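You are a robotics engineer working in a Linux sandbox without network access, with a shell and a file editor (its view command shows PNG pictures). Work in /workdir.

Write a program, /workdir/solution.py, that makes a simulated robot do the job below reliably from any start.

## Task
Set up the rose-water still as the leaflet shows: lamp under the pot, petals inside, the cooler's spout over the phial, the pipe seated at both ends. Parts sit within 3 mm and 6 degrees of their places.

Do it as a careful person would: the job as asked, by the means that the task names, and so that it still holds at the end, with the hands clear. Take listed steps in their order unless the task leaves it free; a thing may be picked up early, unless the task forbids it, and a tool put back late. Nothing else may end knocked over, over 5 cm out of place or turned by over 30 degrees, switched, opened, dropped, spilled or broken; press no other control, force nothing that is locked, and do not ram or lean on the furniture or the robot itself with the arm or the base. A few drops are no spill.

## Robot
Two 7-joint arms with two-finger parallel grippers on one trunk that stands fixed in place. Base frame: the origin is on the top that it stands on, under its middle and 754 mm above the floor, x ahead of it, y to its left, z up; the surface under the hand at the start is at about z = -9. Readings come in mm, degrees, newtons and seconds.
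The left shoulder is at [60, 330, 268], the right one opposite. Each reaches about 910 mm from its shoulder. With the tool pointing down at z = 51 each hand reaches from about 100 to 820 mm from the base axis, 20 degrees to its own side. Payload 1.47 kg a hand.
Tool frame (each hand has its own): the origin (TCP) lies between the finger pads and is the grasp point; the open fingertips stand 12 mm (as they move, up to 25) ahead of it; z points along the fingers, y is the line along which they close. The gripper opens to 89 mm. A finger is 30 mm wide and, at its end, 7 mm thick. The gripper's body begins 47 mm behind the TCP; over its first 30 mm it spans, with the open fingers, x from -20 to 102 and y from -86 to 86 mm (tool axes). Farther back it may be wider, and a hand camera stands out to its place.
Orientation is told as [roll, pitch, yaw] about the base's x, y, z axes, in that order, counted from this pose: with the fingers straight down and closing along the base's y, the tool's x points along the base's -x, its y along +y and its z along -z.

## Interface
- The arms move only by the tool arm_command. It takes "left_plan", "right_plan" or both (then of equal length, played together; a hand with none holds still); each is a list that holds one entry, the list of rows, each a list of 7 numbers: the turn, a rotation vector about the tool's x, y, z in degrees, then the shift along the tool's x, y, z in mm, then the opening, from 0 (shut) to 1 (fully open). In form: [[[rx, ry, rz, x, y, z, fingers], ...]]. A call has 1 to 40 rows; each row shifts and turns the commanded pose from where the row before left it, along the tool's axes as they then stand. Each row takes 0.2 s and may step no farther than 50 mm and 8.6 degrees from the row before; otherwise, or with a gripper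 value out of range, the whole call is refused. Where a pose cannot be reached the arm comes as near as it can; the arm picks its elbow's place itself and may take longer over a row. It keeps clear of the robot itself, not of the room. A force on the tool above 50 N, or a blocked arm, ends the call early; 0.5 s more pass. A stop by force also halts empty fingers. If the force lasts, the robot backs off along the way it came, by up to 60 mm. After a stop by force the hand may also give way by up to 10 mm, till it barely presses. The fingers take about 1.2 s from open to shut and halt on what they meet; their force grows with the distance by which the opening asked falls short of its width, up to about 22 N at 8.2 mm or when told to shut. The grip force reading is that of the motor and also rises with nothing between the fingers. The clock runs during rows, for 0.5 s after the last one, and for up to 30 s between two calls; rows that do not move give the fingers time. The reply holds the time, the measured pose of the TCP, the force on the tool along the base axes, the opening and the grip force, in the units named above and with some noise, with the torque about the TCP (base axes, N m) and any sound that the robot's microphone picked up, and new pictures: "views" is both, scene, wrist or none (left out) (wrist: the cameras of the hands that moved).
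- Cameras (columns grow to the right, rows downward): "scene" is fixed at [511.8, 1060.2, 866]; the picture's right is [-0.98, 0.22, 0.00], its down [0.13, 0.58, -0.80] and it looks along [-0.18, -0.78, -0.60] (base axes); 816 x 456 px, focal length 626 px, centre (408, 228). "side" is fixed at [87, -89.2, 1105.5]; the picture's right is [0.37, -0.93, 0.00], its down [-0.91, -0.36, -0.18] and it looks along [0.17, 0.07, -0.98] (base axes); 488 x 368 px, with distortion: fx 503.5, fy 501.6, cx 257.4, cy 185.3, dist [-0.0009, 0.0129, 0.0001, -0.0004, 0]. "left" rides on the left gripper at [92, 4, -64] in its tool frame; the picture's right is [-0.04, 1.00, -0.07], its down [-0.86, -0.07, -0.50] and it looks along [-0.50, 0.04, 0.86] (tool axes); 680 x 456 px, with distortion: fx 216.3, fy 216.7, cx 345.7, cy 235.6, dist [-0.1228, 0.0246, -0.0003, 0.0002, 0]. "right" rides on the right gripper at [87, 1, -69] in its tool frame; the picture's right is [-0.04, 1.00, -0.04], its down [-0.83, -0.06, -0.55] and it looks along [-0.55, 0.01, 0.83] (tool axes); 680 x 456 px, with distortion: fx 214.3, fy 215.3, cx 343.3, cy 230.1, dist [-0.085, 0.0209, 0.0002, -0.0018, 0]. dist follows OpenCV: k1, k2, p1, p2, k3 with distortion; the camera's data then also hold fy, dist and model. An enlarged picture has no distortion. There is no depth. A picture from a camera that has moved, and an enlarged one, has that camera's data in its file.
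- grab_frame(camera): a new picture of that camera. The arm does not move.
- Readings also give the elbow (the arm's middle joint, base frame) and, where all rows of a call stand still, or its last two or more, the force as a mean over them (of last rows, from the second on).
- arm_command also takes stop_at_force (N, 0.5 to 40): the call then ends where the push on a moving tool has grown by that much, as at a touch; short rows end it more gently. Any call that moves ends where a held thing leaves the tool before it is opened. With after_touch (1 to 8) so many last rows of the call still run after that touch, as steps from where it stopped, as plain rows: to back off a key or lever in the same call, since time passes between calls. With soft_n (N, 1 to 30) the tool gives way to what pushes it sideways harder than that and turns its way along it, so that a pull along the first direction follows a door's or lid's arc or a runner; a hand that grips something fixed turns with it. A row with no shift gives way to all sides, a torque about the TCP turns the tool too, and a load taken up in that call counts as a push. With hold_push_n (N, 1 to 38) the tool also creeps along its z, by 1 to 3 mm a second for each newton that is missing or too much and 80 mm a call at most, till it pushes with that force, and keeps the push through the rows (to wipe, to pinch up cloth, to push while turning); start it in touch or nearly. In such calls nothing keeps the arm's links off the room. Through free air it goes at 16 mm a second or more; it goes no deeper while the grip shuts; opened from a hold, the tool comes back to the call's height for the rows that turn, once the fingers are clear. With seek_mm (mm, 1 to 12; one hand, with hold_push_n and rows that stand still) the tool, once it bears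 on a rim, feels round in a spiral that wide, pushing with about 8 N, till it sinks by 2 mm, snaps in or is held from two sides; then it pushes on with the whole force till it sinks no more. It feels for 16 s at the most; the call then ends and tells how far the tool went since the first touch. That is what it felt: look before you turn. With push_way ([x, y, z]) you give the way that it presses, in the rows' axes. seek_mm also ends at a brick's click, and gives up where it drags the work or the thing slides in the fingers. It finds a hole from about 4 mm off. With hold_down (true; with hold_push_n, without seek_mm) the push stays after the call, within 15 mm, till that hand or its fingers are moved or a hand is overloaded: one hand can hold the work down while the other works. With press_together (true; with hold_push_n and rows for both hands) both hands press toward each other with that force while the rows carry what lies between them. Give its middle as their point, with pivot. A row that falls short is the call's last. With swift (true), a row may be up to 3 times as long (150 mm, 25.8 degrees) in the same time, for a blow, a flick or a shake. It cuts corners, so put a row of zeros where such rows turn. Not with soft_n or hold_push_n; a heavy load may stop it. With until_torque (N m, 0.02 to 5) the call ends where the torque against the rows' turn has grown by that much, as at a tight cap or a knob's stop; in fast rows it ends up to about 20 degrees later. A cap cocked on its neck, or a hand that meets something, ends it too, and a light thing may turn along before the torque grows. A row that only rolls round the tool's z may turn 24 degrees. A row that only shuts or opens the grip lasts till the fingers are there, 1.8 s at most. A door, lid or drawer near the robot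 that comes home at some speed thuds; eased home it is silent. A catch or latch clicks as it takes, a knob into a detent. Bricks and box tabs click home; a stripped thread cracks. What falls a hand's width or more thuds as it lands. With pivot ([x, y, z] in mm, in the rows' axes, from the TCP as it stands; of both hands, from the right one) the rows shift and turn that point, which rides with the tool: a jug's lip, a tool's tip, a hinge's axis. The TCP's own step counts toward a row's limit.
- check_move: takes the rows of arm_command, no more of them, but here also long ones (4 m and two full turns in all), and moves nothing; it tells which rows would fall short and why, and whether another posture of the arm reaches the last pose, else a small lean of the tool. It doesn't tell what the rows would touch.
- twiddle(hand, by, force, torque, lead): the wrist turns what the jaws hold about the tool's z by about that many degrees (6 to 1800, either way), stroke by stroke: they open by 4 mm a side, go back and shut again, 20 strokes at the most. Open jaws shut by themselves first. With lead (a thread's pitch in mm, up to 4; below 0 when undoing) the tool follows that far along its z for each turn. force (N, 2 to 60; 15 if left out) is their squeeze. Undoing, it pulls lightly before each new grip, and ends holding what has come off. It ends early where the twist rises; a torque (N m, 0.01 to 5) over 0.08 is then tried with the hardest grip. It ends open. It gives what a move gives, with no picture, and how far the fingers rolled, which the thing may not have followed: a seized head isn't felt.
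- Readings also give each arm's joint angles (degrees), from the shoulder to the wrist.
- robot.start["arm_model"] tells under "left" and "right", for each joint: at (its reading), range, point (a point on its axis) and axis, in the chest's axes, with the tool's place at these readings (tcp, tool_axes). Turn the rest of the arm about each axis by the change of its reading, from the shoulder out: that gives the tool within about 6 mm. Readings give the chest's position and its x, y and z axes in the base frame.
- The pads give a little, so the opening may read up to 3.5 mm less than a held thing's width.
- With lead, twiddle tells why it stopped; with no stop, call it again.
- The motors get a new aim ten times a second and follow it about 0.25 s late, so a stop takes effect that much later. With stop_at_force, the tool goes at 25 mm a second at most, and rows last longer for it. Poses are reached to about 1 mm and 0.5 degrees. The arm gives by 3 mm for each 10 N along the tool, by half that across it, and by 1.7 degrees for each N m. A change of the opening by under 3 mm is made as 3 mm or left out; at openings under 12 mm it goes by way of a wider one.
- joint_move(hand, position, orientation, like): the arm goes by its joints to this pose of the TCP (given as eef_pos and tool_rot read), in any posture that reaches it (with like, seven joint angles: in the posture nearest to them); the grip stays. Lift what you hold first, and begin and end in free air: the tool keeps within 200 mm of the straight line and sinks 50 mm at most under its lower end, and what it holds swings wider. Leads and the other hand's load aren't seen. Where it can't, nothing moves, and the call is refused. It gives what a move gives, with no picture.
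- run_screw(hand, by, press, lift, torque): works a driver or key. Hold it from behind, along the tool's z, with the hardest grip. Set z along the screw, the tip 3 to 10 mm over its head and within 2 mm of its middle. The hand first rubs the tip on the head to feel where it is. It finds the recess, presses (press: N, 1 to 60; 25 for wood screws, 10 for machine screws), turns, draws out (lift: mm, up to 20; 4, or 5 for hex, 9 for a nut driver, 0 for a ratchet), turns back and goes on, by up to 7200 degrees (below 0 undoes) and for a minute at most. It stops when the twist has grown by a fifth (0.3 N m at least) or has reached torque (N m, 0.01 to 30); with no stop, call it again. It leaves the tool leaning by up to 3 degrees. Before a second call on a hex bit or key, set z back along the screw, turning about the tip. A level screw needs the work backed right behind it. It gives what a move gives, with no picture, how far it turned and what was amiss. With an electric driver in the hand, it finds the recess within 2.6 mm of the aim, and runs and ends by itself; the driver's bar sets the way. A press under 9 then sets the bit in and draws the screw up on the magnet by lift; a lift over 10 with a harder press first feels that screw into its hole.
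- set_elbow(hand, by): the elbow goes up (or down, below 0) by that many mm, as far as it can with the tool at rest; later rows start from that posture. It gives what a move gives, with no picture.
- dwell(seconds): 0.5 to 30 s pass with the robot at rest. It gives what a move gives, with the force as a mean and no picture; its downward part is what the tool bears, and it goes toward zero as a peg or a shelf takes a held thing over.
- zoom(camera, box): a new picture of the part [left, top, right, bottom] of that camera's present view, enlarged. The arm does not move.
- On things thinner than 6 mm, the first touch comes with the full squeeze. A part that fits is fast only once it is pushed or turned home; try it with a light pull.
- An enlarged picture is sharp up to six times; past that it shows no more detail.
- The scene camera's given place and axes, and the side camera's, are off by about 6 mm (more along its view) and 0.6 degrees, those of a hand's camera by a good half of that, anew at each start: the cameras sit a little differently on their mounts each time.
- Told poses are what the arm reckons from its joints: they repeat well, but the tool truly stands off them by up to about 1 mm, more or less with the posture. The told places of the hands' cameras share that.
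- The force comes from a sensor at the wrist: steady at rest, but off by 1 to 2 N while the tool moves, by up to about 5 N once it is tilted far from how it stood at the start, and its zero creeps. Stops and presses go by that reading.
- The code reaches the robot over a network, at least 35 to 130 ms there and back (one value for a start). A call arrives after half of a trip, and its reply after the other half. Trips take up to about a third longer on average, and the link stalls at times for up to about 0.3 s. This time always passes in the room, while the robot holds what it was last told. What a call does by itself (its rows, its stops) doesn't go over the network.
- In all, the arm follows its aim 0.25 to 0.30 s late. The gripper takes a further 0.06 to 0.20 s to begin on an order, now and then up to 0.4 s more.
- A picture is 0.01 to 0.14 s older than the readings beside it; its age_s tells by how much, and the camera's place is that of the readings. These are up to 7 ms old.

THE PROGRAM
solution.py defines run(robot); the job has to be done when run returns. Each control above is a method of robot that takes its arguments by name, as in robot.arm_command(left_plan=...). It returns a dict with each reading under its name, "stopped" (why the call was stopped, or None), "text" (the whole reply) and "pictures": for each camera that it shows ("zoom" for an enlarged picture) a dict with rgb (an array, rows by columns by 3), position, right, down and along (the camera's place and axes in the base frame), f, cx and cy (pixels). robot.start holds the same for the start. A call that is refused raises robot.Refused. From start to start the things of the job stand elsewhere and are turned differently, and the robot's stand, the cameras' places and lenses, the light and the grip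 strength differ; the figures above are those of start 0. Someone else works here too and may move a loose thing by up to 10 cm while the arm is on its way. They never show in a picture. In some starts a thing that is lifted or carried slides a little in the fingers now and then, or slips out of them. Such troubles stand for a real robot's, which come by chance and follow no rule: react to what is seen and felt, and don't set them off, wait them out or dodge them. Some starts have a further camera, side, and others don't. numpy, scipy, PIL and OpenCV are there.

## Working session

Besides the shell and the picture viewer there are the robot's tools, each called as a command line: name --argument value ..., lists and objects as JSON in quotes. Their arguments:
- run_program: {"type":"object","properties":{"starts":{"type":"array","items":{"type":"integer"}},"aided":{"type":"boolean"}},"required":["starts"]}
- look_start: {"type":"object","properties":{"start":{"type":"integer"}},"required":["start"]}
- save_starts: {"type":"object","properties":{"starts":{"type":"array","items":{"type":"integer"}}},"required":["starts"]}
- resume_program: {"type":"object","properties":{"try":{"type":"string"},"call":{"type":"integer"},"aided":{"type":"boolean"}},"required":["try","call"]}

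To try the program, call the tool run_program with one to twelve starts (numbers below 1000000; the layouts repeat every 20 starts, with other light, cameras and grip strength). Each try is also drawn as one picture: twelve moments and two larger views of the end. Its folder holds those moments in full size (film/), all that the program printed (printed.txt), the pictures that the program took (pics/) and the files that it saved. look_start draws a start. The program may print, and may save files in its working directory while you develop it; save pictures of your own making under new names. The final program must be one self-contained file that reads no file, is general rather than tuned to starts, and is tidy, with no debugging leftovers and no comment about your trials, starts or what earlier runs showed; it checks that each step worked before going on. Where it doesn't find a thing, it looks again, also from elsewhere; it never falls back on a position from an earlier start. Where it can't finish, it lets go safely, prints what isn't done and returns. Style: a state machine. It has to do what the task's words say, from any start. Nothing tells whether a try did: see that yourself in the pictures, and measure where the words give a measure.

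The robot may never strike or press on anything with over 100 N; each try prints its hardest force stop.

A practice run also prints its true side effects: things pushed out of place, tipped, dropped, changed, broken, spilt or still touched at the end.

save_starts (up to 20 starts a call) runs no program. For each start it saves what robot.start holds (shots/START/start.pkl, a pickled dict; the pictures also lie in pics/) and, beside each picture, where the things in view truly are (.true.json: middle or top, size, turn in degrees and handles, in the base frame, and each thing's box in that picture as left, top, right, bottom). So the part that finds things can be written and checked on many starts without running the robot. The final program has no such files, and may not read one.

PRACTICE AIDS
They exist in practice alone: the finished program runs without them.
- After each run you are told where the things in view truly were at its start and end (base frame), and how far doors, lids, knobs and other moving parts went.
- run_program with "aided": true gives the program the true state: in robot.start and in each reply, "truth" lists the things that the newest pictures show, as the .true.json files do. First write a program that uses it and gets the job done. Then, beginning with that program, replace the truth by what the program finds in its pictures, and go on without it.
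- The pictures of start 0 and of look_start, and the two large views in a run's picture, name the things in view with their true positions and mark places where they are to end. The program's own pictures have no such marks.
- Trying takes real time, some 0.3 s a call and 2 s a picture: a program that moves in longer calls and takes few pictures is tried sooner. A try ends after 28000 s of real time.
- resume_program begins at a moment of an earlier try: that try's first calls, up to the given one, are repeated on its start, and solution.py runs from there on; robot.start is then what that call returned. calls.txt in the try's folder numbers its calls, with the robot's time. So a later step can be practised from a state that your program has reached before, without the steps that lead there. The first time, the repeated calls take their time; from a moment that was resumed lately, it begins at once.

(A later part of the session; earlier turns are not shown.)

```bash
cd /workdir && cat src/g_plan.py src/f_arm.py
```

```text
# ---------------------------------------------------------------- planning

BOARD_THICKNESS = 8.0
CARRY_HEIGHT = 45.0       # of a load above the table, which clears the holders on the boards
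GRASP_GAP, RELEASE_GAP = 8.0, 4.0
LEANS = (0, 10, 18, 26, 35, 45, 60, 75, 90, 120)
MAST_FOOT_TOP = np.array([-10.0, 0, 130])


def hand_boxes(width):
    return np.concatenate([gripper_boxes(min(width, FULL_OPENING)), HAND_BOXES])


def way_out(tool):
    """The direction nearest to straight up in which the pads slide off what lies between them."""
    closing = tool.R[:, 1]
    return unit(Z - closing[2] * closing) if abs(closing[2]) < 0.7 else -tool.R[:, 2]


def lean_cost(lean):
    return min((lean / 12) ** 2, 5 + lean / 10)


def ways_round(kind, spot, up):
    """Turns that take a hand from above to the ways in which it can clasp a part at a spot."""
    if not kind.flat:
        return rz(heading(up) + np.arange(0, 360, 15))
    origins, axes = kind.shape.cones[:, :3], kind.shape.cones[:, 3:6]
    along_tube = turn_onto(X, axes[norm(np.cross(spot - origins, axes)).argmin()])
    return [along_tube @ rx(roll) @ rz(spin) for roll in (0, 90, -90) for spin in (0, 180)]


def grasps(thing, lean):
    """Tool poses in the part's axes that clasp one of its grips at that lean, with the width and a cost."""
    kind, up = thing.kind, thing.pose.R[2]
    across, depth, _ = grid((-11, 2), (11, 20), 0.5).T       # where on the pads the grip may lie
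    for rank, (height, reach, width, aside) in enumerate(kind.grips):
        spot = height * Z + aside * X
        above_floor = 0.85 * (thing.pose(spot)[2] - thing.points[:, 2].min())
        corner = (PAD_HALF_WIDTH, width / 2 + GRASP_GAP + PAD_THICKNESS)
        for spun, sign in product(ways_round(kind, spot, up), {lean, -lean}):
            R = spun @ ry(sign) @ FINGERS_DOWN
            if up @ R[:, 2] > -0.4 or abs(up @ R[:, 1]) > 0.35:
                continue
            hold = np.minimum(depth, PAD_HALF_WIDTH - np.abs(across))
            for normal, room in ((R[2] * (1, 0, 1), reach), (up @ R, above_floor)):
                hold[np.abs(normal[:2]) @ corner + across * normal[0] + depth * abs(normal[2]) > room] = 0
            best = np.argmax(hold - 0.1 * np.abs(across) + 0.01 * depth)
            if hold[best] > 2.4:
                contact = across[best] * X + (tip_reach(width) - depth[best]) * Z
                spout_hidden = bool(kind.spout) and R[0] @ (X - Z) < 0
                cost = 2 * rank + lean_cost(lean) + 6 * abs(up @ R[:, 1]) + 5 * spout_hidden
                yield Pose(R, spot - R @ contact), width, cost


def tool_for(load, goal, near):
    """The tool pose that puts the load at the goal; a part whose spin is free keeps the tool near `near`."""
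    if near is None:
        return goal @ load.inv
    R = turn_onto(near @ load.R[:, 2], goal.R[:, 2]) @ near
    return Pose(R, goal.t - R @ load.t)


def facing(tool):
    """The heading of the hand's camera side."""
    return heading(tool.R[:, 0] + np.cross(Z, tool.R[:, 1]))


def vantages(tool, kind):
    """Poses beside a placing from which the hand's camera sees the seat past the load."""
    if kind.flat:
        offsets = ((0, 50), (0, -50))
    else:
        offsets = ((-65, 0),) if tool.R[2, 2] < -0.75 else ((-45, 70), (-45, -70))
    return [tool.shifted(rz(facing(tool))[:, :2] @ offset) for offset in offsets]


def resting_places(thing, spots, arms):
    """Poses on the spots: upright, or else on edge or lying as the thing does, with its top toward the nearer arm."""
    places, tilt = [Pose(t=spot) for spot in spots if not thing.kind.flat], thing.pose.tilt
    tilts = [halfway for halfway in thing.kind.halfway if halfway < tilt - 20] + [tilt]
    for new_tilt, spot in product(tilts, spots if tilt > 30 else []):
        inward = min((arm.shoulder - spot for arm in arms), key=norm)
        R = rz(heading(inward)) @ ry(new_tilt - tilt) @ rz(-heading(thing.pose.R[:, 2])) @ thing.pose.R
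        turned = Thing(thing.kind, Pose(R))
        places.append(Pose(R, spot - np.r_[turned.middle[:2], turned.points[:, 2].min()]))
    return places


class Room:
    """What a hand has to keep clear of, and the grasps, placings and routes that do so."""

    def __init__(self, things, without, arms, table):
        self.table, self.arms = table, arms
        everything = np.vstack([thing.points for thing in things] + [table * Z])
        self.things = np.vstack([thing.points for thing in things if thing.kind.name != without] + [table * Z])
        posts = [MAST_FOOT_TOP + r * spokes(30) for r in (30, 58)]
        posts += [arm.shoulder + 62 * spokes(30) + z * Z for arm in arms for z in (-160, -40, 80, 200)]
        beyond = grid((0, -700), (200, 700), 14)     # the leaflet leans back behind the parts
        for y in np.unique(beyond[:, 1]):
            row = beyond[:, 1] == y
            front = everything[np.abs(everything[:, 1] - y) < 120, 0].max(initial=WORK_DEPTH)
            beyond[row] += front * X + (table + 1.4 * beyond[row, :1]) * Z
        self.points = np.vstack([self.things, beyond] + posts)
        self.travel_height = max(table + 250, self.things[:, 2].max() + 85)

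    def near(self, tool):
        return self.points[norm((self.points - tool(-60 * Z))[:, :2]) < 220]

    def cost(self, arm, tool, width):
        """How awkward it is to stand at the pose and to leave it; infinite where it cannot be done."""
        up, boxes = way_out(tool), hand_boxes(width)
        if tool.R[2, 2] > 0.15 or lowest(HAND_BOXES, tool) < self.table + BOARD_THICKNESS + 8:
            return np.inf
        joints, strain = arm.posture(tool)
        if joints is None or self.brushes(arm, joints):
            return np.inf
        points = self.near(tool)
        tightness = next((penalty for margin, penalty in ((9, 0), (5, 0.7), (2.5, 2.5), (1, 6))
                          if headroom(boxes, tool, points, margin, up) >= 0), np.inf)
        if tightness == np.inf:
            return np.inf
        strain = max([strain] + [arm.posture(tool.shifted(rise * up))[1] for rise in (45, 90)])
        return tightness + strain + self.crowding(arm, tool)

    def brushes(self, arm, joints):
        """Whether the forearm or the wrist comes too near a thing."""
        return norm(self.things[::4, None] - np.linspace(*arm.skeleton(joints)[1:], 8)).min() < 75

    def crowding(self, arm, tool):
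        """A cost for coming near the other arm's shoulder."""
        rival = next(other.shoulder for other in self.arms if other is not arm)
        return (max(0, 260 - norm((tool([0 * Z, 40 * X, -FLANGE_TO_TCP * Z]) - rival)[:, :2]).min()) / 25) ** 2

    def view_cost(self, arm, tool):
        """The same for a viewpoint, which is best near the arm and has to stay well in front of the mast."""
        if min(tool.t[0], tool(-FLANGE_TO_TCP * Z)[0]) < 120:
            return np.inf
        return self.cost(arm, tool, FULL_OPENING) + (norm(tool.t - arm.shoulder) / 400) ** 2

    def placings(self, arm, load, width, goal):
        """Costs and tool poses that put a load (a thing in the tool's frame) at the goal, best first."""
        spins = rz(np.arange(0, 360, 15)) @ goal.R @ load.pose.R.T if self.spin_is_free(load.kind, goal) else [None]
        tools = [tool_for(load.pose, goal, near) for near in spins]
        rated = [(self.cost(arm, tool, width + 2 * RELEASE_GAP), tool) for tool in tools]
        return sorted((pair for pair in rated if pair[0] < np.inf), key=lambda pair: pair[0])

    def spin_is_free(self, kind, goal):
        """A round part may stand turned any way, and so may any part that is only stood on the table."""
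        return goal.tilt < 20 and (kind.round or not kind.flat and goal.t[2] < self.table + 2 * BOARD_THICKNESS)

    def picks(self, arms, thing, goal):
        """Costs, arms, grasps and widths by which a thing gets to its goal."""
        found, at_goal, any_spin = [], {}, self.spin_is_free(thing.kind, goal)
        for lean, arm in product(LEANS, arms):
            if sum(cost < lean_cost(lean) + 1 for cost, *_ in found) > 5:
                break
            for grasp, width, cost in grasps(thing, lean):
                tool, opening = thing.pose @ grasp, width + 2 * GRASP_GAP
                cost += self.cost(arm, tool, opening) + (norm(thing.middle - arm.shoulder) / 400) ** 2
                if cost == np.inf or headroom(hand_boxes(opening), tool, thing.points, 0.2, way_out(tool)) < 0:
                    continue
                key = (arm, width, round(grasp.R[2, 0], 2), round(grasp.t[2]), any_spin or grasp.R.round(2).tobytes())
                if key not in at_goal:
                    placings = self.placings(arm, Thing(thing.kind, grasp.inv), width, goal)
                    at_goal[key] = placings[0][0] if placings else np.inf
                if at_goal[key] < np.inf:
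                    found.append((cost + at_goal[key], arm, grasp, width))
        return found

    def routes(self, arm, load, goal):
        """Ways to carry a load over a tool pose, the best first; last those that turn the wrist the other way round."""
        a0, a1 = (heading(tool.t - arm.shoulder) for tool in (arm.tool, goal))
        yaw = a1 - a0 + wrap(facing(goal) - a1) - wrap(facing(arm.tool) - a0)
        for spin in [yaw] + [yaw - 360 * np.sign(yaw)] * int(abs(yaw) > 60):
            rated = [self.route(arm, load, goal, spin, bulge) for bulge in (0, 50, 110, -50)]
            yield from (route for _, route in sorted(rated, key=lambda pair: pair[0]))

    def route(self, arm, load, goal, spin, bulge):
        """The cost and the poses of an arc round the shoulder, just high enough, that ends over the goal."""
        start, skin = arm.tool, load.kind.shape.skin
        load_box, boxes = np.array([[skin.min(0), skin.max(0)]]), hand_boxes(arm.width)
        (r0, a0), (r1, a1) = ((norm(d[:2]), heading(d)) for d in (start.t - arm.shoulder, goal.t - arm.shoulder))
        rest = turn_vector((rz(spin) @ start.R).T @ goal.R)
        shares = np.linspace(0, 1, int(np.clip(max(norm(goal.t - start.t) / 22, abs(spin) / 10, norm(rest) / 8), 3, 32)))
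        radii = r0 + shares * (r1 - r0) + bulge * np.sqrt(np.abs(np.sin(np.pi * shares)))
        level = [Pose(rz(spin * s) @ start.R @ turn(rest * s), arm.shoulder * (1, 1, 0) + rz(a0 + s * (a1 - a0)) @ X * r)
                 for s, r in zip(shares, radii)]
        need = [-min(headroom(boxes, tool, self.near(tool), 14), headroom(load_box, tool @ load.pose, self.near(tool), 12),
                     min(tool(load.points)[:, 2].min(), lowest(boxes, tool)) - self.table - CARRY_HEIGHT)
                for tool in level]
        need = np.r_[start.t[2], need, goal.t[2]]
        need = np.max([need[:-2], need[1:-1], need[2:]], axis=0)
        heights = np.minimum(np.maximum.accumulate(need), np.maximum.accumulate(need[::-1])[::-1])
        for lift in (0, 50, 100, 150):
            route = [tool.shifted((z + lift) * Z) for tool, z in zip(level, heights)]
            postures, strains = zip(*map(arm.posture, route))
            if not any(self.brushes(arm, joints) for joints in postures if joints is not None):
                break
        return heights.mean() + lift + 0.1 * abs(bulge) + 10 * min(max(strains), 20), route


# ---------------------------------------------------------------- one arm

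class Setback(Exception):
    """A step did not go as it should."""


def require(condition, problem):
    if not condition:
        raise Setback(problem)


class Arm:
    """Readings, kinematics, moves and camera of one arm."""

    def __init__(self, robot, name):
        self.robot, self.name = robot, name
        model = robot.start["arm_model"][name]
        self.shoulder = np.array(model["point"][1]) + robot.start["chest position"]
        self.side = np.sign(self.shoulder[1])
        self.signs = np.resize([-self.side, 1], 7)
        self.limits = np.array(model["range"], float)
        self.note(robot.start)
        self.opening = self.width
        picture = robot.start["pictures"][name]
        self.lens = View(picture, camera_pose(picture), self.tool, self.width)
        self.mount = self.told_mount = self.tool.inv @ self.lens.camera

    def note(self, reply, goal=None):
        """Takes in a reply. Rows count from the commanded pose, round which the measured one wanders."""
        def reading(key):
            return np.array(reply[f"{self.name}_{key}"], float)

        turned = Rotation.from_euler("xyz", reading("tool_rot"), degrees=True).as_matrix()
        self.tool = self.commanded = Pose(turned @ FINGERS_DOWN, reading("eef_pos"))
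        self.joints, self.width, self.force = reading("joint angles"), float(reading("width")), reading("force")
        if goal and not reply["stopped"]:
            miss = goal.inv @ self.tool
            if norm(miss.t) < 3 and norm(turn_vector(miss.R)) < 1.5:
                self.commanded = goal @ Pose(turn(0.35 * turn_vector(miss.R)), 0.35 * miss.t)
        return reply["stopped"]

    def skeleton(self, joints):
        """Elbow, start of the forearm and wrist at these joint angles."""
        q = np.moveaxis(joints * self.signs, -1, 0)
        upper = rz(q[0]) @ ry(q[1]) @ rz(q[2])
        elbow, fore = self.shoulder + upper @ UPPER_ARM, upper @ ry(q[3])
        return elbow, elbow + fore @ (FOREARM * X), elbow + fore @ FOREARM

    def postures(self, tool):
        """Joint angles that reach a tool pose, solved in closed form for each angle of the last joint."""
        j7 = np.tile(np.arange(-170, 171, 2.0), 2)
        hand = tool.R @ rz(-j7 - 180)
        span = tool(-FLANGE_TO_TCP * Z) - hand @ WRIST - self.shoulder
        upper, fore = norm(UPPER_ARM), norm(FOREARM)
        in_hand = np.einsum("nij,ni->nj", hand, span)
        with np.errstate(invalid="ignore"):
            j4 = np.degrees(np.arccos((dot(span, span) - upper ** 2 - fore ** 2) / (2 * upper * fore))
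                            + np.arcsin(UPPER_ARM[0] / upper) - np.arcsin(FOREARM[0] / fore))
            in_forearm = FOREARM + ry(-j4) @ UPPER_ARM
            bend = np.repeat([1, -1], len(j7) // 2) * np.arccos(in_forearm[:, 2] / norm(in_hand[:, ::2]))
        j6 = np.degrees(np.arctan2(-in_hand[:, 0], in_hand[:, 2]) + bend)
        j5 = heading(in_forearm.T) - heading(np.einsum("nij,nj->in", ry(j6), in_hand))
        root = hand @ ry(-j6) @ rz(-j5) @ ry(-j4)
        j1, j3 = heading(root[:, :, 2].T), wrap(180 - heading(root[:, 2].T))
        j2 = np.degrees(np.arccos(np.clip(root[:, 2, 2], -1, 1)))
        flip = np.abs(j3) > 90
        joints = np.c_[wrap(j1 + 180 * flip), j2 * (1 - 2 * flip), wrap(j3 + 180 * flip), j4, wrap(j5), wrap(j6), j7]
        return (joints * self.signs)[self.leeway(joints).min(-1) > 2]

    def leeway(self, joints):
        return np.minimum(joints - self.limits[:, 0], self.limits[:, 1] - joints)

    def posture(self, tool):
        """The easiest elbow-up posture for a tool pose and its strain, or None and infinity."""
        joints = self.postures(tool)
        elbow, _, wrist = self.skeleton(joints)
        swivel = 90 - angle_between(np.cross(elbow - self.shoulder, wrist - self.shoulder), Z)
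        strain = ((swivel / 15) ** 2 + ((joints[:, 2::2] / (60, 70, 130)) ** 2).sum(1)
                  + (np.maximum(0, self.shoulder[2] + 80 - elbow[:, 2]) / 30) ** 2
                  + (np.maximum(0, 12 - self.leeway(joints)) ** 2).sum(1) / 25)
        if not len(joints) or strain.min() > 6:
            return None, np.inf
        return joints[strain.argmin()], strain.min()

    def rows(self, poses, step, opening):
        rows, here = [], self.commanded
        for pose in poses:
            twist, shift = turn_vector(here.R.T @ pose.R), pose.t - here.t
            count = int(max(norm(shift) / step, norm(twist) / max(step / 5, 2))) + 1
            rows += [np.r_[twist / count, shift / count @ here.R @ turn(twist * k / count),
                           np.clip(opening / FULL_OPENING, 0, 1)].tolist() for k in range(count)]
            here = pose
        return rows

    def follow(self, poses, step=35.0, **options):
        """Moves along straight lines through the poses; tells why it was stopped, if it was."""
        rows = self.rows(list(poses) + [poses[-1]], step, self.opening)
        for first in range(0, len(rows), 40):
            plan = {f"{self.name}_plan": [rows[first:first + 40]]}
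            stopped = self.note(self.robot.arm_command(**plan, **options), poses[-1])
            if stopped:
                return stopped
        return None

    def move(self, poses, **options):
        stopped = self.follow(poses, **options)
        require(not stopped, f"the move was {stopped}")

    def can_follow(self, poses):
        rows = self.rows(poses, 400.0, self.opening)
        try:
            return "fall short" not in self.robot.check_move(**{self.name + "_plan": [rows]})["text"]
        except self.robot.Refused:
            return False

    def swing(self, tool):
        """Goes to a pose by the joints, in its easiest posture; tells whether it got there."""
        joints, _ = self.posture(tool)
        if joints is None:
            return False
        angles = Rotation.from_matrix(tool.R @ FINGERS_DOWN).as_euler("xyz", degrees=True)
        try:
            self.note(self.robot.joint_move(hand=self.name, position=tool.t.tolist(),
                                            orientation=angles.tolist(), like=joints.tolist()))
        except self.robot.Refused:
            return False
        self.note(self.robot.dwell(seconds=0.5))
        return norm(self.tool.t - tool.t) < 5

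    def set_opening(self, opening):
        self.opening = opening
        self.follow([self.commanded] * 2)

    def look(self, points=None):
        """A picture, enlarged on the given points as far as the camera sees them."""
        size = self.lens.size
        low, high = np.zeros(2), size.astype(float)
        if points is not None:
            local = (self.tool @ self.mount).inv(points)
            slopes = np.clip(local[:, :2] / np.maximum(local[:, 2:], 1.0), -1.6, 1.6)
            pixels = np.clip(self.lens.pixels(np.c_[slopes, np.ones(len(slopes))]), low, high)
            half = size * np.clip((np.ptp(pixels, axis=0) / size).max() * 0.55 + 0.025, 1 / 12, 0.5)
            middle = np.clip((pixels.min(0) + pixels.max(0)) / 2, half, size - half)
            low, high = middle - half, middle + half
        picture = self.robot.zoom(camera=self.name, box=[round(v) for v in (*low, *high)])["pictures"]["zoom"]
        tool = camera_pose(picture) @ self.told_mount.inv
        return View(picture, tool @ self.mount, tool, self.width)

    def viewpoint(self, target, offset, height, head_on=False):
        """The tool pose at that height whose camera, offset sideways, has the target ahead of the fingers."""
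        azimuth = heading(offset if head_on else target + offset - self.shoulder)
        slant = np.degrees(np.arctan2(offset @ rz(azimuth) @ X, height + 85 - target[2]))
        R = rz(azimuth + 180) @ ry(15 - slant) @ FINGERS_DOWN
        return Pose(R, (target + offset - R @ self.mount.t) * (1, 1, 0) + height * Z)
```

```bash
cd /workdir && cat src/a_geom.py src/b_shape.py src/c_parts.py src/c_robot.py
```

```text
from collections import Counter
from contextlib import suppress
from copy import copy
from dataclasses import dataclass, replace
from enum import Enum, auto
from functools import cached_property, reduce
from itertools import chain, cycle, islice, product
from typing import Callable, NamedTuple

import cv2
import numpy as np
from scipy.spatial import Delaunay, cKDTree
from scipy.spatial.transform import Rotation

# ---------------------------------------------------------------- geometry

X, Y, Z = np.eye(3)
FINGERS_DOWN = np.diag([-1.0, 1.0, -1.0])


def unit(v):
    v = np.asarray(v, float)
    return v / np.maximum(np.linalg.norm(v, axis=-1, keepdims=True), 1e-12)


def norm(v):
    return np.linalg.norm(v, axis=-1)


def dot(a, b):
    return (a * b).sum(-1)


def wrap(degrees):
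    return (degrees + 180) % 360 - 180


def heading(v):
    return np.degrees(np.arctan2(v[1], v[0]))


def angle_between(a, b):
    return np.degrees(np.arccos(np.clip(dot(unit(a), unit(b)), -1, 1)))


def turn(vector):
    """Rotation matrix of a rotation vector in degrees."""
    return Rotation.from_rotvec(np.array(vector, float), degrees=True).as_matrix()


def turn_vector(matrix):
    return Rotation.from_matrix(matrix).as_rotvec(degrees=True)


def turn_onto(a, b):
    """The shortest rotation that takes direction a to direction b."""
    axis = np.cross(a, b)
    return turn((unit(axis) if norm(axis) > 1e-9 else X) * angle_between(a, b))


def plane_turn(degrees, i, j):
    a = np.radians(degrees)
    m = np.zeros(np.shape(a) + (3, 3))
    m[..., i, i] = m[..., j, j] = np.cos(a)
    m[..., j, i] = np.sin(a)
    m[..., i, j] = -m[..., j, i]
    m[..., 3 - i - j, 3 - i - j] = 1
    return m


def rz(degrees):
    return plane_turn(degrees, 0, 1)


def ry(degrees):
    return plane_turn(degrees, 2, 0)


def rx(degrees):
    return plane_turn(degrees, 1, 2)


def spokes(count):
    """Level unit vectors, evenly spread round the circle."""
    return rz((np.arange(int(count)) + 0.5) * 360 / int(count)) @ X


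def grid(low, high, step):
    """Points at z = 0 that cover a rectangle."""
    xs, ys = (np.linspace(low[k], high[k], int((high[k] - low[k]) / step) + 1) for k in (0, 1))
    return (xs[:, None, None] * X + ys[:, None] * Y).reshape(-1, 3)


class Pose:
    """A rigid placement: pose(points) maps own coordinates to the parent's."""

    def __init__(self, R=np.eye(3), t=(0, 0, 0)):
        self.R, self.t = np.array(R, float), np.array(t, float)

    def __call__(self, points):
        return np.asarray(points, float) @ self.R.T + self.t

    def __matmul__(self, other):
        return Pose(self.R @ other.R, self(other.t))

    @property
    def inv(self):
        return Pose(self.R.T, -self.t @ self.R)

    @property
    def tilt(self):
        return angle_between(self.R[:, 2], Z)

    def shifted(self, by):
        return Pose(self.R, self.t + by)

    def turned(self, R, about):
        return Pose(R @ self.R, about + R @ (self.t - about))


# ---------------------------------------------------------------- shapes

SKIN_SPACING = 6.0


def box_crossings(boxes, points, ray):
    """Box by box (low, high): how many ray lengths from each point its line enters and leaves."""
    ray = np.where(np.abs(ray) < 1e-9, 1e-9, ray)
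    for low, high in boxes:
        a, b = ((low - points) / ray).T, ((high - points) / ray).T
        yield reduce(np.maximum, np.minimum(a, b)), reduce(np.minimum, np.maximum(a, b))


def behind_boxes(boxes, points, eye):
    hidden = np.zeros(len(points), bool)
    for enter, leave in box_crossings(boxes, points, eye - points):
        hidden |= (enter < leave) & (leave > 0) & (enter < 1)
    return hidden


def headroom(boxes, pose, points, margin, up=Z):
    """How far the boxes, grown by the margin, stand above the points (below 0: how far too low)."""
    crossings = box_crossings(boxes + [[-margin], [margin]], pose.inv(points), up @ pose.R)
    return min(enter[enter < leave].min(initial=np.inf) for enter, leave in crossings)


def lowest(boxes, pose):
    return pose.t[2] + (boxes * pose.R[2]).min(1).sum(1).min()


class Shape:
    """A solid of turned pieces, tubes and boxes that knows which edges it shows to an eye."""

    def __init__(self, spacing):
        self.spacing = spacing
        self.cones = np.zeros((0, 11))    # origin, axis, r1, z1, r2, z2, weight
        self.edges = np.zeros((0, 14))    # point, tangent, two face normals, two weights
        self.skin = np.zeros((0, 3))
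        self.boxes = []

    def scaled(self, scale):
        shape = Shape(self.spacing)
        shape.cones = self.cones * np.repeat([scale, 1, scale, 1], [3, 3, 4, 1])
        shape.edges = self.edges * np.repeat([scale, 1], [3, 11])
        shape.skin = self.skin * scale
        shape.boxes = [(low * scale, high * scale) for low, high in self.boxes]
        return shape

    def add_edge(self, points, tangents, n1, n2, crease, weight):
        columns = [np.broadcast_to(c, (len(points), np.shape(c)[-1]))
                   for c in (points, tangents, n1, n2, [crease * weight, weight])]
        self.edges = np.vstack([self.edges, np.hstack(columns)])

    def lathe(self, profile, at=(0, 0, 0), axis=Z, weight=1.0):
        """The profile runs out, up and in as (radius, height, how well that crease shows)."""
        profile, at = np.array(profile, float), np.array(at, float)
        upright = turn_onto(Z, axis)
        steps = unit(np.diff(profile[:, :2], axis=0))
        normals = np.c_[steps[:, 1], -steps[:, 0]]
        self.cones = np.vstack([self.cones] + [np.r_[at, axis, a[:2], b[:2], weight]
                                               for a, b in zip(profile, profile[1:])])
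        for (r, z, crease), n1, n2 in zip(profile[1:], normals, normals[1:]):
            out = spokes(max(12, 2 * np.pi * r / self.spacing)) @ upright.T
            self.add_edge(at + r * out + z * axis, np.cross(axis, out),
                          n1[0] * out + n1[1] * axis, n2[0] * out + n2[1] * axis, crease, weight)
        for a, b in zip(profile[:, :2], profile[1:, :2]):
            for r, z in np.linspace(a, b, int(norm(b - a) / SKIN_SPACING) + 2):
                ring = r * spokes(max(6, 2 * np.pi * r / SKIN_SPACING)) + z * Z
                self.skin = np.vstack([self.skin, at + ring @ upright.T])
        self.skin = np.unique(self.skin.round(2), axis=0)
        return self

    def tube(self, path, radius, weight=1.0):
        path = np.array(path, float)
        for a, b in zip(path, path[1:]):
            self.lathe([(radius, 0, 0), (radius, norm(b - a), 0)], a, unit(b - a), weight)
        return self

    def line(self, a, b, n1, n2, crease=1.0, weight=1.0):
        a, b = np.array(a, float), np.array(b, float)
        count = int(norm(b - a) / self.spacing + 0.63)
        share = (np.arange(count)[:, None] + 0.5) / count
        self.add_edge(a + share * (b - a), unit(b - a), n1, n2, crease, weight)
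        return self

    def slab(self, length, width, height):
        half = np.array([length, width, 0]) / 2
        self.boxes.append((-half, half + height * Z))
        self.skin = np.vstack([self.skin, -half, half, grid(-half, half, SKIN_SPACING) + height * Z])
        for out, along in ((X, Y), (-X, Y), (Y, X), (-Y, X)):
            a, b = (out - along) * half, (out + along) * half
            self.line(a + height * Z, b + height * Z, out, Z, crease=0.2)
            self.line(a, b, out, -Z, crease=0, weight=0.5)
        return self

    def hides(self, points, eye):
        origin, axis = self.cones[:, :3], self.cones[:, 3:6]
        r1, z1, r2, z2 = self.cones[:, 6:10].T
        dr, dz = r2 - r1, np.where(np.abs(z2 - z1) < 0.01, 0.01, z2 - z1)
        ray = points - eye
        eye_z, ray_z = dot(eye - origin, axis), ray @ axis.T
        r0, growth = r1 + dr / dz * (eye_z - z1), dr / dz * ray_z
        a = dot(ray, ray)[:, None] - ray_z ** 2 - growth ** 2
        b = ray @ (eye - origin).T - eye_z * ray_z - r0 * growth
        c = dot(eye - origin, eye - origin) - eye_z ** 2 - r0 ** 2
        hidden = behind_boxes(self.boxes, points, eye)
        with np.errstate(invalid="ignore", divide="ignore"):
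            root = np.sqrt(b * b - a * c)
            for t in ((-b - root) / a, (-b + root) / a):
                share = (eye_z + t * ray_z - z1) / dz
                hidden |= ((t > 0) & (t < 1) & (share >= 0) & (share <= 1)).any(1)
        return hidden

    def flanks(self, eye):
        """Where the sight lines graze the cones: points, tangents, normals and weights."""
        origin, axis = self.cones[:, :3], self.cones[:, 3:6]
        r1, z1, r2, z2, weight = self.cones[:, 6:].T
        length = np.hypot(r2 - r1, z2 - z1)
        nr, nz = (z2 - z1) / length, (r1 - r2) / length
        eye_z = dot(eye - origin, axis)
        side = eye - origin - eye_z[:, None] * axis
        cos = (nr * r1 + nz * (z1 - eye_z)) / (nr * norm(side) + 1e-12)
        counts = np.where(np.abs(cos) < 1, np.maximum(1, length / self.spacing + 0.63), 0).astype(int)
        i = np.repeat(np.arange(len(counts)), counts)
        share = (np.arange(len(i)) - (np.cumsum(counts) - counts)[i] + 0.5) / counts[i]
        sin = np.r_[np.sqrt(1 - cos[i] ** 2), -np.sqrt(1 - cos[i] ** 2)][:, None]
        i, share = np.r_[i, i], np.r_[share, share][:, None]
        out = cos[i, None] * unit(side)[i] + sin * np.cross(axis, unit(side))[i]
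        a = origin[i] + r1[i, None] * out + z1[i, None] * axis[i]
        b = origin[i] + r2[i, None] * out + z2[i, None] * axis[i]
        return a + share * (b - a), unit(b - a), nr[i, None] * out + nz[i, None] * axis[i], weight[i]

    def outline(self, eye, most):
        """Up to so many points on the visible edges, with their tangents and weights."""
        point, tangent, n1, n2 = (self.edges[:, k:k + 3] for k in (0, 3, 6, 9))
        faces = (dot(eye - point, n1) > 0).astype(int) + (dot(eye - point, n2) > 0)
        weight = np.choose(faces, [0, self.edges[:, 13], self.edges[:, 12]])
        point, tangent, normal, weight = (np.concatenate(pair) for pair in zip(
            (point, tangent, unit(n1 + n2), weight), self.flanks(eye)))
        keep = np.flatnonzero(weight > 0)
        keep = keep[~self.hides(point[keep] + 0.15 * normal[keep], eye)]
        if len(keep) > most:
            keep = keep[np.linspace(0, len(keep) - 1, most).astype(int)]
        return point[keep], tangent[keep], weight[keep]




# ---------------------------------------------------------------- the still's parts at nominal size

TRIPOD, PEDESTAL, PHIAL_RING = -85 * X, 50 * X, 112 * X
PIPE_HIGH_TIP, PIPE_LOW_TIP = np.array([-67.5, 0, 14.2]), np.array([67.5, 0, 0.0])


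def socket_profile(foot, top):
    return [(9.05, foot, 0.6), (9.05, top, 0.7), (7, top, 0.4), (5.55, top - 1.65, 1), (5.55, foot + 1, 0),
            (0, foot + 1, 0)]


def stand_shape():
    shape = Shape(2.5).slab(299.4, 135.4, 17.2)
    shape.lathe([(45, 66.4, 0), (47.9, 66.4, 0.3), (47.9, 72.2, 0.3), (42.9, 72.2, 0.1), (40, 69.2, 0.3),
                 (40, 66.4, 0.3), (45, 66.4, 0)], TRIPOD)
    for out in rz([-30, 90, 210]) @ X:
        shape.tube([TRIPOD + 56.7 * out + 17.2 * Z, TRIPOD + 45.8 * out + 66.4 * Z], 2.8, weight=0.6)
    shape.lathe([(28, 0, 0), (27, 0, 0.5), (27, 6.8, 0.3), (25.3, 6.8, 0.3), (25.3, 0, 0.5), (0, 0, 0)],
                TRIPOD + 17.2 * Z, weight=0.7)
    shape.lathe([(22, 0, 0), (22, 6, 0.5), (10.8, 12.9, 0.3), (10.8, 65, 0), (32.8, 65, 0), (32.8, 71, 0.3),
                 (31, 71, 0)], PEDESTAL + 17.2 * Z, weight=0.4)
    shape.lathe([(32, 0, 0), (31, 0, 0.4), (31, 7.6, 1), (30, 7.6, 0), (28.6, 6, 1), (28.6, 0, 0.4), (0, 0, 0)],
                PEDESTAL + 88.2 * Z)
    return shape.lathe([(24, 0, 0), (23.2, 0, 0.2), (23.2, 8, 1), (22.2, 8, 0), (21, 6.4, 1), (21, 0, 0.3), (0, 0, 0)],
                       PHIAL_RING + 17.2 * Z)


def lamp_shape():
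    return Shape(1.2).lathe([(0, 0, 0), (23.9, 0, 1), (24, 13.45, 0.6), (19, 17.5, 0), (9, 19.5, 0.3),
                             (9, 34.6, 0.8), (3, 34.6, 0.6), (3, 38.6, 0.3), (0, 38.6, 0)])


def phial_shape():
    return Shape(1.2).lathe([(0, 0, 0), (19.8, 0, 0.5), (20, 1.5, 0), (20, 41.4, 0.5), (9.85, 52.3, 0.3),
                             (9.85, 62.1, 0), (11.05, 64.6, 0.6), (7.85, 64.6, 0.8), (7.85, 47, 0), (0, 47, 0)])


def pot_shape():
    return Shape(2.0).lathe([(0, 0, 0), (27, 0, 0.5), (50.15, 16.65, 0), (56.1, 36.9, 0), (50.3, 54.3, 0),
                             (29.25, 71.3, 0.4), (29.25, 101.4, 0), (29.85, 103.6, 0.6), (27.4, 103.6, 1),
                             (26.5, 73, 0), (0, 73, 0)])


def basket_shape():
    return Shape(1.2).lathe([(0, 0, 0), (18.5, 0, 0.5), (20.05, 1.5, 0), (20.05, 21.7, 0.3), (25.1, 21.7, 0.5),
                             (25.1, 24.7, 0.5), (3, 24.7, 0), (3, 49.8, 0), (6.5, 52.9, 0), (6.5, 63.9, 0),
                             (5, 66, 0.4), (0, 66, 0)])


def dome_shape():
    return Shape(1.3).lathe([(0, 0, 0), (24, 0, 0.5), (25.6, 1.6, 0), (25.6, 11.8, 0.3), (29.7, 11.8, 0.5),
                             (29.7, 14.9, 0.6), (26.3, 14.9, 0.2), (29.35, 28.4, 0), (25.1, 39.8, 0),
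                             (12.2, 50.7, 0.3)] + socket_profile(54.1, 68.2))


def spout_shape():
    return Shape(1.6).tube([(28, 0, 18.1), (56.4, 0, 16.8), (61, 0, 13.6), (62.2, 0, 9.9), (62.2, 0, 1)], 2.8, 1.5)


def cooler_shape():
    shape = spout_shape().lathe([(0, 0, 0), (28, 0, 0.5), (28, 90.9, 0), (29, 94.4, 0.5), (24.8, 94.4, 1),
                                 (24.8, 63, 0), (0, 63, 0)])
    return shape.lathe([(0, 103.4, 0)] + socket_profile(103.4, 117.6))


def pipe_shape():
    shape = Shape(1.5).tube([(-67.5, 0, 35.8), (-67.5, 0, 51.4), (-66.2, 0, 58.4), (-61.1, 0, 63.2),
                             (-55.2, 0, 64.8), (55.3, 0, 53.2), (61.2, 0, 50.6), (66.3, 0, 44.1),
                             (67.5, 0, 37.3), (67.5, 0, 21.4)], 4.3)
    for tip in (PIPE_HIGH_TIP, PIPE_LOW_TIP):
        shape.lathe([(0, 0, 0), (4.8, 0, 0.5), (4.8, 15, 0)], tip, weight=0.3)
        shape.lathe([(4.8, 15, 0), (4.8, 21.5, 1), (0, 21.5, 0)], tip)
    return shape


def holder_shape():
    """The two posts in which the pipe stands at first."""
    shape = Shape(2.0)
    for tip in (PIPE_HIGH_TIP, PIPE_LOW_TIP):
        shape.lathe([(11.5, -tip[2], 0), (11.5, 15, 0), (0, 15, 0)], tip)
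    return shape


def ramp(value, zero, one):
    return np.clip((value - zero) / (one - zero), 0, 1)


def dark_wood(red, yellow, light):
    return ramp(light, 165, 105) * (0.4 + 0.6 * ramp(red, 0.05, 0.25))


def brass(red, yellow, _):
    return ramp(yellow - 0.7 * red, 0.0, 0.45)


def copper(red, yellow, _):
    return ramp(red, 0.2, 0.6) * ramp(yellow, -0.15, 0.05)


def blue_glass(red, yellow, _):
    return ramp(red + yellow, -0.05, -0.4)


def petals_and_steel(red, yellow, _):
    return np.maximum(ramp(red - 2 * yellow, 0, 0.4), 0.45 * ramp(np.abs(yellow - 0.05), 0.45, 0.25))


class Grip(NamedTuple):
    """A place on a part to take it by."""
    height: float
    reach: float              # how far the pads may reach below it
    width: float
    aside: float = 0.0


@dataclass
class Kind:
    """What a part looks like, how it is held and where it belongs."""
    name: str
    shape: Shape
    tint: Callable            # how well a colour fits, from its redness, yellowness and lightness
    seat: tuple = (0, 0, 0)   # its foot in the stand's axes
    entry: float = 0.0        # how deep it sinks into its seat
    grips: tuple = ()         # the best first
    lying: tuple = ()         # rotations in which it can rest besides upright
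    halfway: tuple = ()       # tilts at which it can be set down on its way back to upright
    rests_on: tuple = ("stand",)
    covered_by: str = ""
    push: float = 5.0         # the force with which it is set into its seat
    askew: float = 4.0        # by how many degrees it may be off when seated
    round: bool = True
    flat: bool = False
    spout: Shape = None

    def scaled(self, scale):
        return replace(self, shape=self.shape.scaled(scale), seat=np.multiply(self.seat, scale),
                       entry=self.entry * scale, grips=[Grip(*np.multiply(grip, scale)) for grip in self.grips],
                       spout=self.spout and self.spout.scaled(scale))


def still_kinds():
    return [
        Kind("stand", stand_shape(), dark_wood, rests_on=(), round=False),
        Kind("holder", holder_shape(), dark_wood, rests_on=(), round=False),
        Kind("lamp", lamp_shape(), brass, seat=TRIPOD + 18.8 * Z, entry=6, covered_by="pot",
             grips=[Grip(27.5, 6.5, 18), Grip(7, 12, 48)], lying=ry([125, 90]), halfway=(45, 90)),
        Kind("phial", phial_shape(), blue_glass, seat=PHIAL_RING + 19 * Z, entry=7, covered_by="cooler",
             grips=[Grip(30, 13, 40), Grip(58.5, 5, 21)], lying=ry([90])),
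        Kind("pot", pot_shape(), copper, seat=TRIPOD + 60.5 * Z, entry=12, covered_by="dome",
             grips=[Grip(90, 14, 59)], lying=ry([36, 73, 112]), push=3.0, askew=2.0),
        Kind("basket", basket_shape(), petals_and_steel, seat=TRIPOD + 118.8 * Z, entry=45.4, covered_by="dome",
             grips=[Grip(59, 8, 13)], lying=ry([76, 115]), rests_on=("pot",)),
        Kind("dome", dome_shape(), copper, seat=TRIPOD + 152.5 * Z, entry=11.8, covered_by="pipe",
             grips=[Grip(61.5, 6.5, 18), Grip(28.4, 15, 59)], lying=ry([90, 110, 122]), rests_on=("pot",)),
        Kind("cooler", cooler_shape(), copper, seat=PEDESTAL + 89 * Z, entry=7.6, covered_by="pipe",
             grips=[Grip(80, 16, 57), Grip(110.5, 7, 18)], lying=ry(90) @ rz([70, 180, -70]),
             askew=3.0, round=False, spout=spout_shape()),
        Kind("pipe", pipe_shape(), copper, seat=(TRIPOD + PEDESTAL) / 2 + 194.4 * Z, entry=12,
             grips=[Grip(59, 13, 8.6), Grip(43, 14, 8.6, -67.5), Grip(29, 14, 8.6, 67.5)], lying=rx([90, -90]),
             rests_on=("dome", "cooler"), round=False, flat=True),
    ]


# ---------------------------------------------------------------- the robot's build

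FULL_OPENING = 89.0
PAD_HALF_WIDTH, PAD_THICKNESS = 15.0, 7.0
UPPER_ARM, FOREARM, WRIST = np.array([[52.5, 0, 293], [-77.5, 0, 342.5], [-76, 0, 97]])
FLANGE_TO_TCP = 150.0
HAND_BOXES = np.array([((-40, -52, -250), (40, 52, -70)), ((-56, -19, -122), (-30, 19, -79)),
                       ((70, -32, -100), (117, 32, -52)), ((30, -25, -150), (105, 25, -85))], float)


def tip_reach(width):
    """How far the fingertips stand ahead of the TCP at this opening (parallelogram linkage)."""
    return np.sqrt(55.0 ** 2 - (width / 2 - 9) ** 2) - 30.0


def gripper_boxes(width):
    """Boxes (low, high) in the tool frame round the pads, their links and the palm."""
    y, tip = width / 2, tip_reach(width)
    finger = np.array([((-15, y, tip - 39), (15, y + 7.2, tip)),
                       ((-11, y + 7, tip - 42), (11, y + 14, tip - 9)),
                       ((-15, y + 2, tip - 54), (15, y + 20, tip - 37)),
                       ((-15, 13, -60), (15, y + 19, tip - 46)),
                       ((-9, y + 15, tip - 90), (9, y + 33, tip - 45)),
                       ((-9, y + 30, tip - 90), (9, min(y + 54, 86), tip - 54))])
    mirrored = finger * (1, 0, 1) - finger[:, ::-1] * Y
    return np.concatenate([finger, mirrored, [((-26, -53, -200), (26, 53, -46))]])


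def pads_shape(width):
    """The edges of the two pads that the hand's camera sees against the room."""
    shape, tip = Shape(0.8), tip_reach(width)
    for side in (1, -1):
        inner, outer = side * width / 2, side * (width / 2 + PAD_THICKNESS)
        for a, b in (((-15, inner, tip - 5), (-15, inner, tip - 30)), ((-11, inner, tip), (11, inner, tip)),
                     ((13.8, inner, tip - 1.2), (13.8, outer, tip - 1.2)),
                     ((15, outer, tip - 4), (15, outer, tip - 12))):
            shape.line(a, b, X, X)
    return shape
```

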